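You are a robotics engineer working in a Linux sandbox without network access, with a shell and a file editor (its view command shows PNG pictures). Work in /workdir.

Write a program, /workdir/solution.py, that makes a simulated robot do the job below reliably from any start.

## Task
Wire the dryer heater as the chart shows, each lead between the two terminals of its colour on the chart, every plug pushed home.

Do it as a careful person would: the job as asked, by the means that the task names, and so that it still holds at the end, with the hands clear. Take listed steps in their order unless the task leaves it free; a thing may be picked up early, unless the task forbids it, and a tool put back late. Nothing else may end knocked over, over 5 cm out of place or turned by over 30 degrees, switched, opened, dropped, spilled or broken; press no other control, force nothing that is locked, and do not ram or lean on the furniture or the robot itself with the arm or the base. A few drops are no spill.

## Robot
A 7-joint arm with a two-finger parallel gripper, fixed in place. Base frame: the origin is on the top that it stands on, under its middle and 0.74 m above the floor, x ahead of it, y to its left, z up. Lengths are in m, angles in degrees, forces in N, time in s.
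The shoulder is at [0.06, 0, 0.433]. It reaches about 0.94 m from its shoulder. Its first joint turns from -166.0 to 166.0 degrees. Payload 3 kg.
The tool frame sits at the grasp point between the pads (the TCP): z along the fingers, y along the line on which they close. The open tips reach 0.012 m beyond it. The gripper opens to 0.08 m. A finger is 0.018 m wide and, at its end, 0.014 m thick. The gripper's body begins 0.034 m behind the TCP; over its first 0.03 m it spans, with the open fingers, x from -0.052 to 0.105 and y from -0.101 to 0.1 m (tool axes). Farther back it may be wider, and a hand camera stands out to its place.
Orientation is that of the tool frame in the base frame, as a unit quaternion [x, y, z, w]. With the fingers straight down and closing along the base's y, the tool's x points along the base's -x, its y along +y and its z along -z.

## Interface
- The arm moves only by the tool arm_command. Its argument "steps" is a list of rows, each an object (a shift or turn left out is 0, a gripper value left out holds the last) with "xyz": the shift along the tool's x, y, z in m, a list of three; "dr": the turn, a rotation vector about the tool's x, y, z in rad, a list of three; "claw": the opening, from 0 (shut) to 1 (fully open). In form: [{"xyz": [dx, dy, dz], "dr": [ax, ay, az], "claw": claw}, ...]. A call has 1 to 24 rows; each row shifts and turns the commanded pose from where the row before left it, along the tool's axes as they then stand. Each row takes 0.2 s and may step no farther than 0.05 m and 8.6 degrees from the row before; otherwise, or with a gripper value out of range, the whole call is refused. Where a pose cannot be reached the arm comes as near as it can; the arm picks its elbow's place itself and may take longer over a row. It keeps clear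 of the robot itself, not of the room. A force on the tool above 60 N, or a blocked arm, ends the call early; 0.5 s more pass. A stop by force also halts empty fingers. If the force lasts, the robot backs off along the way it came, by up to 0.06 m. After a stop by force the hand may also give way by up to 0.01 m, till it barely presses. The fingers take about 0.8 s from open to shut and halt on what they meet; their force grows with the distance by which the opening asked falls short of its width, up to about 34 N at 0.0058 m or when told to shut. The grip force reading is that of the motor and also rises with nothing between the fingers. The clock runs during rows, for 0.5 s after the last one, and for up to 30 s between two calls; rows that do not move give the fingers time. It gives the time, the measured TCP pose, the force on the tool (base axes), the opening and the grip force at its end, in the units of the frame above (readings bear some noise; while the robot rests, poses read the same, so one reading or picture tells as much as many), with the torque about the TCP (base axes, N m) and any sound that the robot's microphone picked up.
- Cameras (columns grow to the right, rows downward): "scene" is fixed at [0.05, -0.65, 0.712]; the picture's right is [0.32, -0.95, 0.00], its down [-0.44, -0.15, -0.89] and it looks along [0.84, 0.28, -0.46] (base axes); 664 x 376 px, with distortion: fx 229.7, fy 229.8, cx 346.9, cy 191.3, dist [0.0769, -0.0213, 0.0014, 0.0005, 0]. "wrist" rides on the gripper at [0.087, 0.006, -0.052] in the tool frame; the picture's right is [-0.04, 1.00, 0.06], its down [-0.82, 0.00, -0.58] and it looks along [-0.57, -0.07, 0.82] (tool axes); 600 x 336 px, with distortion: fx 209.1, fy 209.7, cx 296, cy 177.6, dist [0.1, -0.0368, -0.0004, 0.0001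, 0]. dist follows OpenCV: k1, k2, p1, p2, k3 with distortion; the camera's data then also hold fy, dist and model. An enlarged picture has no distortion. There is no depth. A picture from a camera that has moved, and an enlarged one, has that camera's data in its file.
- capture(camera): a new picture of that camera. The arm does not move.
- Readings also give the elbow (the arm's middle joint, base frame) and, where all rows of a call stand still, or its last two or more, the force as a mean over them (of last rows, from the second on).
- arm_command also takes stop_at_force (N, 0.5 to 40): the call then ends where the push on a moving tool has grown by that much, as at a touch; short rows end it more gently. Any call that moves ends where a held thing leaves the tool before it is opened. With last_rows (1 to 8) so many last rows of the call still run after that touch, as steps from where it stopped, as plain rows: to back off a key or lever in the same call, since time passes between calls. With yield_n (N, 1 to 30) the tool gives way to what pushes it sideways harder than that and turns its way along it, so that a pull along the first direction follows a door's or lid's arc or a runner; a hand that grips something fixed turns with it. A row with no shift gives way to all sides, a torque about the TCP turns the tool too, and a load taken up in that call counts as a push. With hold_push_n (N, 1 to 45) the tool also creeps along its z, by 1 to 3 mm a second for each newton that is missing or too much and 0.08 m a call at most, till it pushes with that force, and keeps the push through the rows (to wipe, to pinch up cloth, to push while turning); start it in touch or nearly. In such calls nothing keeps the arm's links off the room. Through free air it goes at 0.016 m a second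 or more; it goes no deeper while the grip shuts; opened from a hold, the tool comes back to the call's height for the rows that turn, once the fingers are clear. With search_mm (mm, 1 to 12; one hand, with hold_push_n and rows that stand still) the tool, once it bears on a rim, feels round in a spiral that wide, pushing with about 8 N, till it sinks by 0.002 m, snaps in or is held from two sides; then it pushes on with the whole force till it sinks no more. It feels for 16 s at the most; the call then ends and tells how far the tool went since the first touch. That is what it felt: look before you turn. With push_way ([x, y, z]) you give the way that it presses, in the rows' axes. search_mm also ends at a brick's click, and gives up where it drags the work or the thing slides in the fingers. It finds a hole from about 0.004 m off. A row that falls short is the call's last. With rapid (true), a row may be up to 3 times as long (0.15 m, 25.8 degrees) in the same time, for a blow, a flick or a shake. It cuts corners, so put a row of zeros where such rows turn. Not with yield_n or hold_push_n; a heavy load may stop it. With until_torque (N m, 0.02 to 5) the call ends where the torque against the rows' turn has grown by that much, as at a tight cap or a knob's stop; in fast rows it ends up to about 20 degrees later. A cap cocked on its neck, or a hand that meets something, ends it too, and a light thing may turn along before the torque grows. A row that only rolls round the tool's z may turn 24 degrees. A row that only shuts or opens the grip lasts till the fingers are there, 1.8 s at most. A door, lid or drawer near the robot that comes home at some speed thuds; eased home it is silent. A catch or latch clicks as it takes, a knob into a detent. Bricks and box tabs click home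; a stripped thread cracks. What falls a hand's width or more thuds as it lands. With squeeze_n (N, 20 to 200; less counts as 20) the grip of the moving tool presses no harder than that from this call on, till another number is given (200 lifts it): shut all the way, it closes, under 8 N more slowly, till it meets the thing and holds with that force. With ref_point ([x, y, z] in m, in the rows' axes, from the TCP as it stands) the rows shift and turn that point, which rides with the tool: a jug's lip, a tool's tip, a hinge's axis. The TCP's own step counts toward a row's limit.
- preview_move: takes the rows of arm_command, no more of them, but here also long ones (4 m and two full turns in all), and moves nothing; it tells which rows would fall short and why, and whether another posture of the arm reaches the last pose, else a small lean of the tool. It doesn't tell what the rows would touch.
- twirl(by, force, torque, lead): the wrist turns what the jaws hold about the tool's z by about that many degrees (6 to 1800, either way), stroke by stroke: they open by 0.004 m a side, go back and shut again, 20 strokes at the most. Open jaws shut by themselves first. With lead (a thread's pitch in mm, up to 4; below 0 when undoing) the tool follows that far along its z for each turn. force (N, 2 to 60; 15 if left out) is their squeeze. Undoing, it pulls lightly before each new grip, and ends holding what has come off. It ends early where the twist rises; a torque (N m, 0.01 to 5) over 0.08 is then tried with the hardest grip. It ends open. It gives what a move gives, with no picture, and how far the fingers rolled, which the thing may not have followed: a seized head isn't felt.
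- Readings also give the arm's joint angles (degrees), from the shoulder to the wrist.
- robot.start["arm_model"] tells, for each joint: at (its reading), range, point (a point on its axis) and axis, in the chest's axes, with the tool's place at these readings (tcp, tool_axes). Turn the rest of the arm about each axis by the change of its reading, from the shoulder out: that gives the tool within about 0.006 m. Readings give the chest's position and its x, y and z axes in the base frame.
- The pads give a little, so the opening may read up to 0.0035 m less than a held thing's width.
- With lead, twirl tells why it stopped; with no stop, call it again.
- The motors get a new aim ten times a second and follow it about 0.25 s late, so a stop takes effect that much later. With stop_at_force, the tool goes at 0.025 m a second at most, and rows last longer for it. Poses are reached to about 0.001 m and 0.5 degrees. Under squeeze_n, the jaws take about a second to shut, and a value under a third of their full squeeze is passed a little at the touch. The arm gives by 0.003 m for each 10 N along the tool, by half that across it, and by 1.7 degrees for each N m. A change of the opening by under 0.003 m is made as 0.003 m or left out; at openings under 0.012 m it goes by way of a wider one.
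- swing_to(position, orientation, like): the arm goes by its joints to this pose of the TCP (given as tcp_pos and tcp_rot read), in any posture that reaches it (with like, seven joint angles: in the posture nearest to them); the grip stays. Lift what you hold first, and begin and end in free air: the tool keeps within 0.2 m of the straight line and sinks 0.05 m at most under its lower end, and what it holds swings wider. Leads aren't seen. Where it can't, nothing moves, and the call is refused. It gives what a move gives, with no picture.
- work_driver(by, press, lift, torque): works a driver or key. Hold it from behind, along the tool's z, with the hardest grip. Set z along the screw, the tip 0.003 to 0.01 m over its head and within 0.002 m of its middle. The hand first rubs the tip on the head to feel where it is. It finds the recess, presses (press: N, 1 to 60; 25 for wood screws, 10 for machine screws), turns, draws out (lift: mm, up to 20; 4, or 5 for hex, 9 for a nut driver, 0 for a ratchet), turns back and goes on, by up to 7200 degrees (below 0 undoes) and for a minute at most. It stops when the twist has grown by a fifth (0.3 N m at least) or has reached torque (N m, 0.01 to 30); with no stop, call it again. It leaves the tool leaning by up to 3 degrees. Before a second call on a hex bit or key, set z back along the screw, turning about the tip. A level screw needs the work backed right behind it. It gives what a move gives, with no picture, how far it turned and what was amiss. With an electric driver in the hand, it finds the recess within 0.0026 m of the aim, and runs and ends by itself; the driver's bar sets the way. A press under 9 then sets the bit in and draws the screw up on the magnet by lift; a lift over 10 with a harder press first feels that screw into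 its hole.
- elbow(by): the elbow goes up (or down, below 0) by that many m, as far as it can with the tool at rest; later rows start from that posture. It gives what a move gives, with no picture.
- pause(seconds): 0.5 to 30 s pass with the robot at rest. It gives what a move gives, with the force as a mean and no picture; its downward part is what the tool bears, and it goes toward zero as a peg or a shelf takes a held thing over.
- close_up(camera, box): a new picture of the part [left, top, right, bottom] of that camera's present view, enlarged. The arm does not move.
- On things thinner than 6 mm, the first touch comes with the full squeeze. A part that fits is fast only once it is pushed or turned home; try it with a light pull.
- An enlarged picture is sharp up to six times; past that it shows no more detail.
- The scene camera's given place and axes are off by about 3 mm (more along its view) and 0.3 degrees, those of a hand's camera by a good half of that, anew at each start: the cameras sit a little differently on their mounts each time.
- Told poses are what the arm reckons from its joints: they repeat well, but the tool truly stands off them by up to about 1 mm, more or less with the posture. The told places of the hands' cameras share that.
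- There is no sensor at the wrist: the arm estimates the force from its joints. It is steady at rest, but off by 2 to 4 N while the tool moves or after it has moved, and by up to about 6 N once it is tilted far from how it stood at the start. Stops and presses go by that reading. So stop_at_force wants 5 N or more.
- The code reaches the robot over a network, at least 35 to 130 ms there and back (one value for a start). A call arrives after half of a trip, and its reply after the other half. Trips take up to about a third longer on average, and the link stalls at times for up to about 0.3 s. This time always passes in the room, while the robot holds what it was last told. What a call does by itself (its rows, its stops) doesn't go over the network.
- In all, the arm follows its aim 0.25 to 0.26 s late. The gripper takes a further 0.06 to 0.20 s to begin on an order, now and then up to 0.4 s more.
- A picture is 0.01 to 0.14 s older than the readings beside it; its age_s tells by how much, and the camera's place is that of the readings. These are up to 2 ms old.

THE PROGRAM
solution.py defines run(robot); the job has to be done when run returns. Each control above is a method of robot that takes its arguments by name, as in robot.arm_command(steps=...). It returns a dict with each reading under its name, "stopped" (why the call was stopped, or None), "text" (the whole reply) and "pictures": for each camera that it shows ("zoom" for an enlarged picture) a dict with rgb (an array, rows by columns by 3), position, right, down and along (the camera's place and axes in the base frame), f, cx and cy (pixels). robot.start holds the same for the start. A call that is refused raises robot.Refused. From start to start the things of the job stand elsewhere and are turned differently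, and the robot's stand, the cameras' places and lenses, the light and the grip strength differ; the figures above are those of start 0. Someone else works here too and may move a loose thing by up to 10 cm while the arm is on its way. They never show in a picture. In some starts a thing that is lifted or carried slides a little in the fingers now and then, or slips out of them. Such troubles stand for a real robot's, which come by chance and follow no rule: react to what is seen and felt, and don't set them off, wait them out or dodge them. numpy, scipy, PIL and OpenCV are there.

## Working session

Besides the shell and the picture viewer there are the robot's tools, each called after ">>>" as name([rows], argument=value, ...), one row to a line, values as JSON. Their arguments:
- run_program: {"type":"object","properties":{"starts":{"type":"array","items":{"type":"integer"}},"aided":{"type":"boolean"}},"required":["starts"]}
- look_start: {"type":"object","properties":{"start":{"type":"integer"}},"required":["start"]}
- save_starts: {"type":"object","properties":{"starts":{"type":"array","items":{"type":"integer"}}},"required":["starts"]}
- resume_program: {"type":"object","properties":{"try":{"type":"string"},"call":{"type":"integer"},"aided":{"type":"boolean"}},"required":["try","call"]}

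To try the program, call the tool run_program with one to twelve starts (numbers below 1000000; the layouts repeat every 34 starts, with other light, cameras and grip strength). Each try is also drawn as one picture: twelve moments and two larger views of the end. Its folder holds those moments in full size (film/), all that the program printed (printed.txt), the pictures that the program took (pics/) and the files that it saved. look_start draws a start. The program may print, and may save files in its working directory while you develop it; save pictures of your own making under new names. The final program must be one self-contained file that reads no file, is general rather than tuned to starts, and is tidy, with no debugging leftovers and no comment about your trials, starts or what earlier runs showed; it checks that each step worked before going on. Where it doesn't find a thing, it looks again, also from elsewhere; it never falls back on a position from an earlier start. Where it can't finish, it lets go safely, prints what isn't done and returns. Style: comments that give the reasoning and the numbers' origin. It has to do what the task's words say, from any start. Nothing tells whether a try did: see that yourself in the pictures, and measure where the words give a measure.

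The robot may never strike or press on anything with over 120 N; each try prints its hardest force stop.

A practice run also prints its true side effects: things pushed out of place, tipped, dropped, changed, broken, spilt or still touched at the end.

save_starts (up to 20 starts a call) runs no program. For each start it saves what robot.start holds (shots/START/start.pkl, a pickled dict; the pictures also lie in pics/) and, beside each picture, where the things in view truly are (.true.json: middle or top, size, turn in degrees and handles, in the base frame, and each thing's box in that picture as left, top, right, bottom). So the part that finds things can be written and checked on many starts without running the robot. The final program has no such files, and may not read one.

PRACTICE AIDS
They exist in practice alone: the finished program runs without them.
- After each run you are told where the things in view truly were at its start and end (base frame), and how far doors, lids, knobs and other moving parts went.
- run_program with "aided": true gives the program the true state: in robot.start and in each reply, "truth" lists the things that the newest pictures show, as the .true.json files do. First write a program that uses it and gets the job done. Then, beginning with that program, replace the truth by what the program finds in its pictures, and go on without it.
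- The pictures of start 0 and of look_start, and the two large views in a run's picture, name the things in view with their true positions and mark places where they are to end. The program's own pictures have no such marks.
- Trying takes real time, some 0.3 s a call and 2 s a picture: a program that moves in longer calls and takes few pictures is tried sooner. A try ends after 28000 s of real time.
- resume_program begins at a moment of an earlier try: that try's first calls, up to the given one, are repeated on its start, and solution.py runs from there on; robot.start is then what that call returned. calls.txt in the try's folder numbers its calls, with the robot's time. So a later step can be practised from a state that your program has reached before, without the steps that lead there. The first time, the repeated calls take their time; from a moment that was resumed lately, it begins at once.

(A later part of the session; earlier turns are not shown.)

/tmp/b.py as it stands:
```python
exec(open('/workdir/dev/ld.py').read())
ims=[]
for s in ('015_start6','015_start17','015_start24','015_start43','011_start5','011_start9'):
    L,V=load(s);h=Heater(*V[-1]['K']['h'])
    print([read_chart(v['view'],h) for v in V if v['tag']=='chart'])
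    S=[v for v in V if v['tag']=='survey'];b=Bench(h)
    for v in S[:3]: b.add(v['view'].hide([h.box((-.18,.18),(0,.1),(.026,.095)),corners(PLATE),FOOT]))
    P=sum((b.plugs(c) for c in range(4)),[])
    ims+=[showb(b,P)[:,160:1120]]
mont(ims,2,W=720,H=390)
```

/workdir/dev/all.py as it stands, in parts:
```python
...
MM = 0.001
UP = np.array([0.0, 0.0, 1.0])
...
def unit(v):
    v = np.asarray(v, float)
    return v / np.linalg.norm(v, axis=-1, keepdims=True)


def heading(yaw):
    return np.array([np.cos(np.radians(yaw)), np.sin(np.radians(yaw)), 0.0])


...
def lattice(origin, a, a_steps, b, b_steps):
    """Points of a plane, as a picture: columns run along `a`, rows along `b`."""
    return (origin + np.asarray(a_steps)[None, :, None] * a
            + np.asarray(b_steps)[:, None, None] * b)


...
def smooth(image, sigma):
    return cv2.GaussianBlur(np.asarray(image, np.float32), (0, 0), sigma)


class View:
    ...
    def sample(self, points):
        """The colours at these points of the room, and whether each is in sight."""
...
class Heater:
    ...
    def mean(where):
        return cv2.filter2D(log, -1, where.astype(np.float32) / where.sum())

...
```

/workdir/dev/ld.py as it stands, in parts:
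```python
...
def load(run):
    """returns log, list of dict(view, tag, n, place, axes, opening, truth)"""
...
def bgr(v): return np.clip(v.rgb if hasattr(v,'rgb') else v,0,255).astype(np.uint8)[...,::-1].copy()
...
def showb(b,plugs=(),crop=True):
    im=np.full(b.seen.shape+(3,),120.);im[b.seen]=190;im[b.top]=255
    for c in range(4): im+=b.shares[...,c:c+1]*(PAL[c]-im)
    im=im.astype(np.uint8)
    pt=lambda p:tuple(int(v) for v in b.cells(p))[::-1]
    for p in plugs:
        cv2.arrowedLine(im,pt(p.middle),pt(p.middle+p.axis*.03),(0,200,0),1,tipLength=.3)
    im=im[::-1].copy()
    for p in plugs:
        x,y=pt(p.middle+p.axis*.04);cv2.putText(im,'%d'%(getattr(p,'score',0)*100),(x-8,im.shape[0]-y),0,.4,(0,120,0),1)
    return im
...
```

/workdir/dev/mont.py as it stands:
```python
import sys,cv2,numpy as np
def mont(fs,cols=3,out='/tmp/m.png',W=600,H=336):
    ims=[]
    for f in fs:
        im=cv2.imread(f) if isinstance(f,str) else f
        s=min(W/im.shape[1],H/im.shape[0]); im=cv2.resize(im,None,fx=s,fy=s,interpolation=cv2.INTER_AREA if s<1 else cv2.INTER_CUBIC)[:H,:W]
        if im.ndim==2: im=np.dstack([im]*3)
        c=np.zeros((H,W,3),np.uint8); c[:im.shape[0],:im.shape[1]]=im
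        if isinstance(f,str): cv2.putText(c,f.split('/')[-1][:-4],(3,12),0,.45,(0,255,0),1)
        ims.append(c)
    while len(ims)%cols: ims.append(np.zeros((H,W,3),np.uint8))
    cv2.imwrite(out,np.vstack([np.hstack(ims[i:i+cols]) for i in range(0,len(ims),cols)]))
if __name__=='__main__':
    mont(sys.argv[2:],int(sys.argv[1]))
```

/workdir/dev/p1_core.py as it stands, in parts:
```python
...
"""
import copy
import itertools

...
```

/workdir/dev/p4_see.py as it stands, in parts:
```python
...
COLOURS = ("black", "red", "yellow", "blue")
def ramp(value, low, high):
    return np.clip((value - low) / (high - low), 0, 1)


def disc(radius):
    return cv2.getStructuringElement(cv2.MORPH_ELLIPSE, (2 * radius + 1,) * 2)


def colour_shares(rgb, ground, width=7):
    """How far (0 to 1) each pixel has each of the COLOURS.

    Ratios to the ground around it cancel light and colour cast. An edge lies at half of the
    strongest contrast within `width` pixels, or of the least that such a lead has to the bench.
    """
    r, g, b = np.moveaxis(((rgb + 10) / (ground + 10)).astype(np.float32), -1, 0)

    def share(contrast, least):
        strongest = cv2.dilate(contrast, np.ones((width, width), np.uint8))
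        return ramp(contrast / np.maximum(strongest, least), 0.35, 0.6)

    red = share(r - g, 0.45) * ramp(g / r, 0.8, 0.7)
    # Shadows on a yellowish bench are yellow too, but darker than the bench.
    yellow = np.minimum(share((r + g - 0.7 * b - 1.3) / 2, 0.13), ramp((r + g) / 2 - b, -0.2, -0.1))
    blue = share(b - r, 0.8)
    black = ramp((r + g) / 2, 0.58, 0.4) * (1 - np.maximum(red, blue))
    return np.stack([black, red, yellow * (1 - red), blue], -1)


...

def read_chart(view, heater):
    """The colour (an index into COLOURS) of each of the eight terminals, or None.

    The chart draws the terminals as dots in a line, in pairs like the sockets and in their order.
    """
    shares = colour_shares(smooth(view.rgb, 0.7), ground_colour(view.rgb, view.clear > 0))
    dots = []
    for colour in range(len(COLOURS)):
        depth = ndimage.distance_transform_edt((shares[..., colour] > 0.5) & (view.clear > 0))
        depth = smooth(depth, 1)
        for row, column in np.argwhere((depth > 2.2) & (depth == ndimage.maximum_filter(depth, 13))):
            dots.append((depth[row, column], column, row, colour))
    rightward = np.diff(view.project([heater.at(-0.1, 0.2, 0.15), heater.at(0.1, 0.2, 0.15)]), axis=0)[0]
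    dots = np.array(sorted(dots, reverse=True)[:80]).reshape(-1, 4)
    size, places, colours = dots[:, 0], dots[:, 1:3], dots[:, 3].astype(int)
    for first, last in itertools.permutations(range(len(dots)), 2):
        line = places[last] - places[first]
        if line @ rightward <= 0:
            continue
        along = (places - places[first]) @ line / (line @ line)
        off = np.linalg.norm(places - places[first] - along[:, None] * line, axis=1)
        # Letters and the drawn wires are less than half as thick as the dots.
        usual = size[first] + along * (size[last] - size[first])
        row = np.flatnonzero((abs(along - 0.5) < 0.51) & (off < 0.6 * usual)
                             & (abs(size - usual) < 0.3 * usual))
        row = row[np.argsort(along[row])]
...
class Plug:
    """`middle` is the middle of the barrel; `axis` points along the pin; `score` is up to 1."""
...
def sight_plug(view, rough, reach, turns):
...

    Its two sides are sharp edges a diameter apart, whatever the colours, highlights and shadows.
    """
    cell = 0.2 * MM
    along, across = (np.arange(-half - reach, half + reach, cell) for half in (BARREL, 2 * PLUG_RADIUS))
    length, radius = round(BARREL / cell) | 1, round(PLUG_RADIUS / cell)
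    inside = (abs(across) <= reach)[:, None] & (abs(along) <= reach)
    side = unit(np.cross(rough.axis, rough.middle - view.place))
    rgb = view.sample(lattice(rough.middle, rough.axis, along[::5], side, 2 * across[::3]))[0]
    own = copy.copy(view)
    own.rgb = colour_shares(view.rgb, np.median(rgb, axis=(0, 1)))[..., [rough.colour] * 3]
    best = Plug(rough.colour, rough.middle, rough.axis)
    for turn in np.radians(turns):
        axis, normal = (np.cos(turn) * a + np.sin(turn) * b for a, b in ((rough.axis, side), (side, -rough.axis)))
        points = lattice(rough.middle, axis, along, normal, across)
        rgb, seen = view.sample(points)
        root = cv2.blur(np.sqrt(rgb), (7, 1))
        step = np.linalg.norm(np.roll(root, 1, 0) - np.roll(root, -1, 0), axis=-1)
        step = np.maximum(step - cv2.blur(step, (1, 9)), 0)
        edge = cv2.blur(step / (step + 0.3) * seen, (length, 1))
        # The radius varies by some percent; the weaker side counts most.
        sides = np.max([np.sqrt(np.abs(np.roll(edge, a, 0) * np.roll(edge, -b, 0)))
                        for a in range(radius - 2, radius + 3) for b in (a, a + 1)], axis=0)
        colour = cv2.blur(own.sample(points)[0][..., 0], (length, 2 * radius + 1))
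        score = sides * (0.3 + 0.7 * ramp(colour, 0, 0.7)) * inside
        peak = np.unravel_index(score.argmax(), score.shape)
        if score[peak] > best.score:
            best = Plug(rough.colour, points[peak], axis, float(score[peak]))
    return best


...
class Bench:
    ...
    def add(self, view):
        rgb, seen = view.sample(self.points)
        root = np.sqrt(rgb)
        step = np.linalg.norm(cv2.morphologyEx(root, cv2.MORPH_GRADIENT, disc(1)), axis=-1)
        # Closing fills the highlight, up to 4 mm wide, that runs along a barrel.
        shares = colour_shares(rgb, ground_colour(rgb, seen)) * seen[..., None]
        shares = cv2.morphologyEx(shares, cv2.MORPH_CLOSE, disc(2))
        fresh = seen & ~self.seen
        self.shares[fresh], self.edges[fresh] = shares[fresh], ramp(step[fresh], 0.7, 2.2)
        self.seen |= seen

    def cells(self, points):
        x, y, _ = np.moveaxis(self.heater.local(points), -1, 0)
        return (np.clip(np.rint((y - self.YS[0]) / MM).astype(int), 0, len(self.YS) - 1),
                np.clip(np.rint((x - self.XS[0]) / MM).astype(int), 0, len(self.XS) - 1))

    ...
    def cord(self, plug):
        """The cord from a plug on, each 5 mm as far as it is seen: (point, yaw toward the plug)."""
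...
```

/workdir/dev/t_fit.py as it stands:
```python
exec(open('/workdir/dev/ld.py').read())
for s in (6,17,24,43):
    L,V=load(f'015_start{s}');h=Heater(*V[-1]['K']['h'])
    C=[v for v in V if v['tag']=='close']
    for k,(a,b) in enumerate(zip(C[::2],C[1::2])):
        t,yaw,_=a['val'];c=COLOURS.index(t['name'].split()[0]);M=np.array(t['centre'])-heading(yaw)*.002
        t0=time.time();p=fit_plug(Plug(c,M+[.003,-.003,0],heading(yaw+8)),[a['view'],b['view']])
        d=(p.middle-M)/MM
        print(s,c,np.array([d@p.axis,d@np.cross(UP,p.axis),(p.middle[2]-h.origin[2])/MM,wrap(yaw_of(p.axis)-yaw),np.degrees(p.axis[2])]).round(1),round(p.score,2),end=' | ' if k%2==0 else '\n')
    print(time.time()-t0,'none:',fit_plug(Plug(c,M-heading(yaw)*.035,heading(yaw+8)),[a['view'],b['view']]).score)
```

View /tmp/m.png

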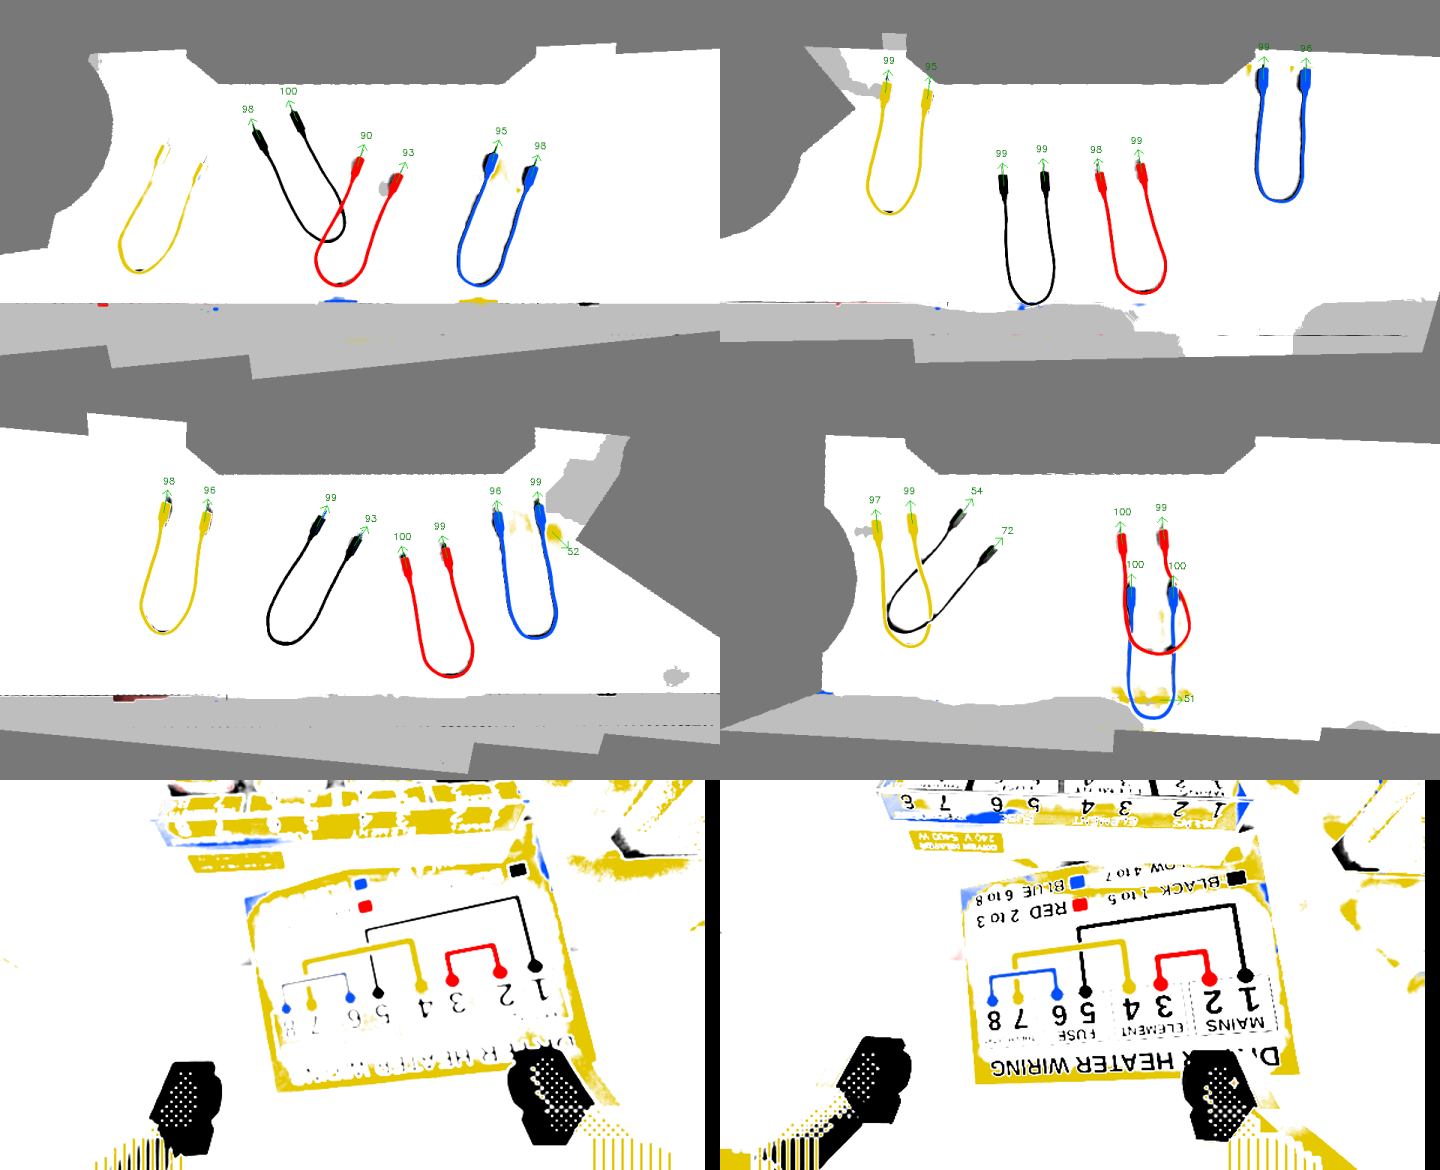

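```bash
cd /workdir && python3 - <<'E'
p='dev/p4_see.py';s=open(p).read()
s=s.replace("yellow = np.minimum(share((r + g - 0.7 * b - 1.3) / 2, 0.13), ramp((r + g) / 2 - b, -0.2, -0.1))","yellow = np.minimum(share((r + g - 0.8 * b - 1.2) / 2, 0.14), ramp((r + g) / 2 - b, -0.1, 0))")
a=s.index('    shares = colour_shares(smooth(view.rgb, 0.7)');b=s.index('    rightward =')
s=s[:a]+'''    # Ink is what a spot lacks of the paper's red, green and blue; glare weakens all three alike.
    rgb = smooth(view.rgb, 0.7) + 10
    ink = 1 - rgb / cv2.morphologyEx(smooth(rgb, 1.5), cv2.MORPH_CLOSE, disc(15))
    inks = unit([(1, 1, 1), (0.2, 1, 1), (0, 0.2, 1), (1, 0.7, 0.1)])
    strength = ink.max(-1) * view.clear
    inked = strength > np.maximum(0.55 * cv2.dilate(strength, disc(3)), 0.12)
    depth = smooth(ndimage.distance_transform_edt(inked), 1)
    dots = [(depth[row, column], column, row, np.argmax(inks @ ink[row, column]))
            for row, column in np.argwhere((depth > 2.2) & (depth == ndimage.maximum_filter(depth, 13)))]
'''+s[b:]
s=s.replace('[:80]','[:150]').replace("if line @ rightward <= 0:","if line @ unit(rightward) <= 0.6 * np.linalg.norm(line):")
open(p,'w').write(s)
p='dev/ld.py';s=open(p).read()
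s=s.replace('im[b.seen]=190;im[b.top]=255','im[b.seen]=255').replace('''(0,200,0),1,tipLength=.3)
''','''(0,200,0),1,tipLength=.3)
        for q,_ in b.cord(p): cv2.circle(im,pt(q),1,(255,0,255),-1)
''')
open(p,'w').write(s)
E
python3 /tmp/b.py; python3 -c "
import cv2;cv2.imwrite('/tmp/m.png',cv2.imread('/tmp/m.png')[:780])"
```

```text
[[0, 1, 1, 2, 0, 3, 2, 3], [0, 1, 1, 2, 0, 3, 2, 3]]
[[0, 1, 1, 2, 0, 3, 2, 3], [0, 1, 1, 2, 0, 3, 2, 3]]
[[0, 1, 1, 2, 0, 3, 2, 3], [0, 1, 1, 2, 0, 3, 2, 3]]
[[0, 1, 1, 2, 0, 3, 2, 3], [0, 1, 1, 2, 0, 3, 2, 3]]
[[0, 1, 1, 2, 0, 3, 2, 3]]
[[0, 1, 1, 2, 0, 3, 2, 3]]
```

View /tmp/m.png

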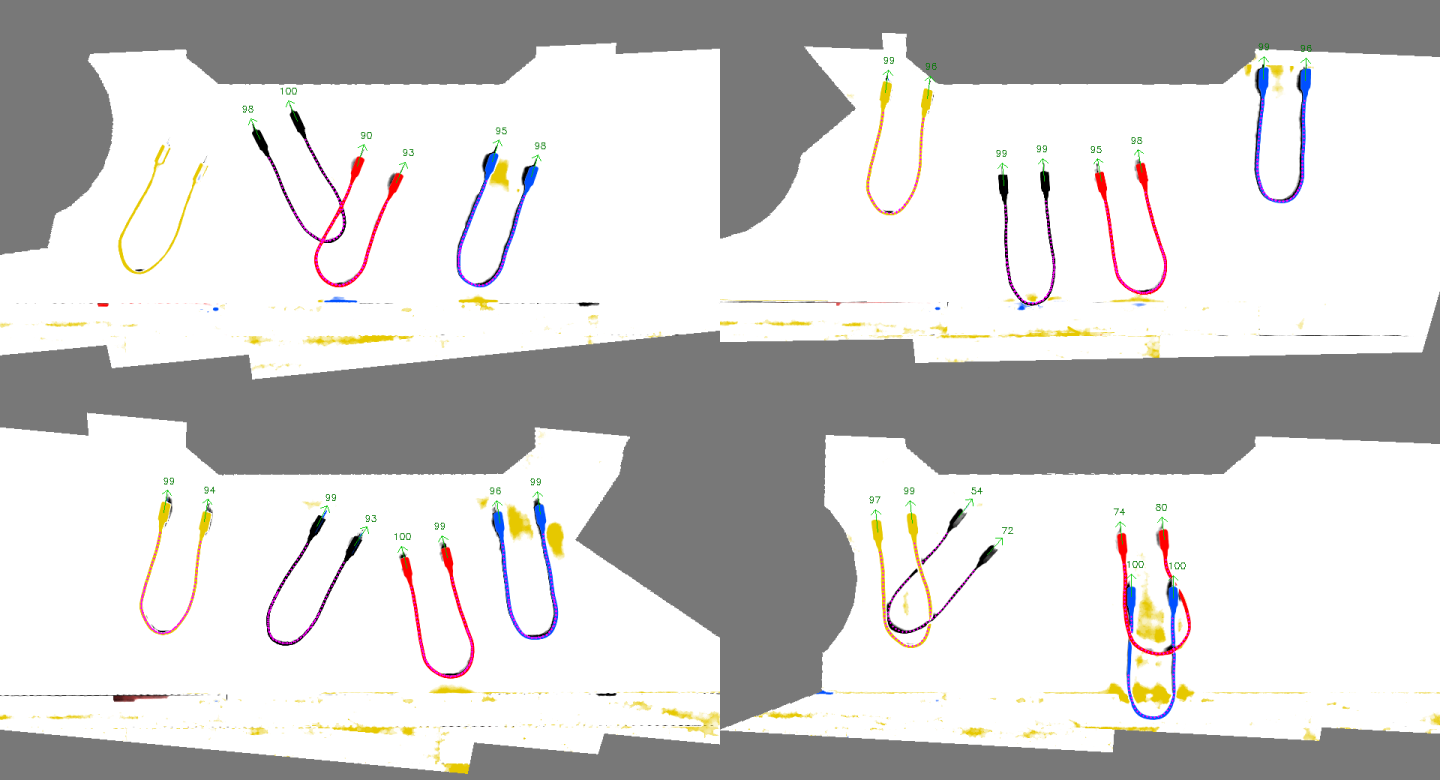

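```bash
cd /workdir && cat > /tmp/c.py <<'E'
exec(open('/workdir/dev/ld.py').read())
ims=[]
for s,P,yaw in (('015_start6',[.271,-.011,.001],77),('015_start6',[.217,.002,.001],77),('015_start43',[.277,.085,0],54),('015_start17',[.159,.274,.003],130)):
    L,V=load(s)
    for v in [v['view'] for v in V if v['tag']=='survey'][:2]:
        a=heading(yaw);g=np.arange(-40,41)*MM
        rgb,_=v.sample(lattice(np.array(P),np.cross(UP,a),g,a,g));ims.append(bgr(rgb))
        if len(ims) in(1,2,5): print(rgb[34:42,22:60:2].mean(0).round().astype(int).T,np.median(rgb,(0,1)))
mont(ims,8,W=200,H=200)
E
python3 /tmp/c.py
```

```text
[[223 219 214 209 198 184 167 226 233 232 234 234 219 166 132 138 146 155 161]
 [214 211 204 197 183 166 150 219 233 233 234 228 199 140 111 121 131 140 146]
 [131 125 117 108  95  78  57 118 144 154 138  98  58  33  43  61  67  74  78]] [225.05 217.   136.  ]
[[218 215 211 206 195 179 157 221 229 228 229 229 216 169 131 136 144 155 162]
 [210 206 201 195 181 161 140 214 229 229 229 223 195 141 110 120 129 141 147]
 [127 122 115 107  94  75  49 114 142 152 135  94  54  35  42  60  66  74  79]] [220.94 213.04 133.58]
[[169 163 156 145 128 110  70  75  88  62  31  28  76 105 115 129 142 151 155]
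 [152 147 140 128 113  99  64  76  91  62  31  23  65  90 100 112 124 133 138]
 [121 116 112 102  91  80  55  73  87  60  28  16  51  70  78  88  98 104 107]] [166.38 148.92 117.81]
```

View /tmp/m.png

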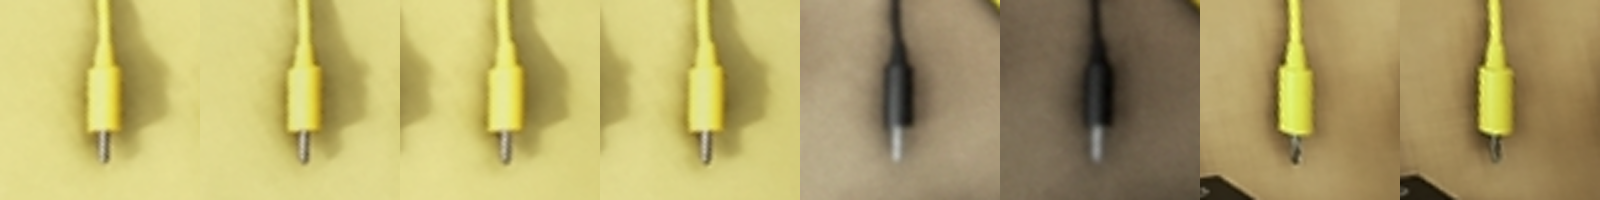

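```bash
cd /workdir && python3 - <<'E'
p='dev/p4_see.py';s=open(p).read()
a=s.index('def colour_shares');b=s.index('def read_chart')
s=s[:a]+'''def colour_shares(rgb, seen):
    """How far (0 to 1) each millimetre cell of a flat map has each of the COLOURS."""
    # The bench's colour is the median over 52 mm, and ratios to it cancel light and colour cast.
    # What is not in sight is chequered black and white, which leaves a median as it is.
    chequer = 255 * (np.indices(seen.shape) // 4).sum(0) % 510
    small = np.where(seen[..., None], rgb, chequer[..., None])[2::4, 2::4].astype(np.uint8)
    bench = cv2.resize(cv2.medianBlur(small, 13), seen.shape[::-1]).astype(np.float32)
    r, g, b = np.moveaxis((rgb + 10) / (bench + 10), -1, 0)
    light = (r + g) / 2

    def share(contrast, least):
        # An edge lies at half of the contrast nearby, or of the least that such a lead has.
        return ramp(contrast / np.maximum(cv2.dilate(contrast, disc(3)), least), 0.35, 0.6)

    red = share(r - g, 0.45) * ramp(g / r, 0.8, 0.7)
    blue = share(b - r, 0.8) * ramp(r, 1.0, 0.8)
    # The bench may be as yellow as the lead, which still stands out from the shade around it.
    ridge = cv2.morphologyEx(light, cv2.MORPH_TOPHAT, disc(10))
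    yellow = np.maximum(share(ridge, 0.27), ramp(light - b, 0.25, 0.4))
    yellow *= ramp(light - b / 4, 0.7, 0.75) * ramp(light - b, -0.2, -0.1) * (1 - red)
    # Shade keeps the bench's warm tint; black plastic is neutral even in its highlights.
    black = ramp(light - 0.7 * (b - r), 0.56, 0.4) * ramp(light, 0.8, 0.7) * (1 - np.maximum(red, blue))
    # Closing fills the highlight, up to 4 mm wide, that runs along a barrel.
    shares = np.stack([black, red, yellow, blue], -1) * seen[..., None]
    return cv2.morphologyEx(shares, cv2.MORPH_CLOSE, disc(2))


'''+s[b:]
a=s.index('    rgb = view.sample(lattice(rough.middle');b=s.index('    best = Plug(rough.colour')
s=s[:a]+'''    steps = np.arange(-50, 51) * MM
    own = colour_shares(*view.sample(lattice(rough.middle, rough.axis, steps, side, steps)))[..., rough.colour]
'''+s[b:]
s=s.replace('''        colour = cv2.blur(own.sample(points)[0][..., 0], (length, 2 * radius + 1))
''','''        cells = ((points - rough.middle) @ np.transpose([rough.axis, side]) - steps[0]) / MM
        colour = cv2.remap(own, cells.astype(np.float32), None, cv2.INTER_LINEAR)
        colour = cv2.blur(colour, (length, 2 * radius + 1))
''')
a=s.index('        # Closing fills the highlight, up to 4 mm wide, that runs along a barrel.\n        shares = colour_shares(rgb, ground');b=s.index('        fresh = seen')
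s=s[:a]+'        shares = colour_shares(rgb, seen)\n'+s[b:]
open(p,'w').write(s)
p='dev/p1_core.py';s=open(p).read()
s=s.replace('import copy\n','')
open(p,'w').write(s)
E
python3 dev/t_fit.py 2>&1 | grep -v -i -E "warn|return" | sed -E 's/\[[^]]*\]//g' | tr '\n' ' '; python3 /tmp/b.py >/dev/null; python3 -c "
import cv2;cv2.imwrite('/tmp/m.png',cv2.imread('/tmp/m.png')[:780])"
```

```text
6 2  0.0 | 6 2  0.88 6 0  0.91 | 6 0  0.92 6 1  0.86 | 6 1  0.86 6 3  0.85 | 6 3  0.83 0.6596708297729492 none: 0.27320340275764465 17 2  0.13 | 17 2  0.91 17 0  0.92 | 17 0  0.92 17 1  0.85 | 17 1  0.82 17 3  0.82 | 17 3  0.81 0.6498126983642578 none: 0.19024093449115753 24 2  0.93 | 24 2  0.94 24 0  0.94 | 24 0  0.92 24 1  0.81 | 24 1  0.84 24 3  0.8 | 24 3  0.36 0.6461529731750488 none: 0.20047511160373688 43 2  0.0 | 43 2  0.0 43 0  0.75 | 43 0  0.77 43 1  0.74 | 43 1  0.74 43 3  0.85 | 43 3  0.81 0.6209180355072021 none: 0.28372523188591003 
```

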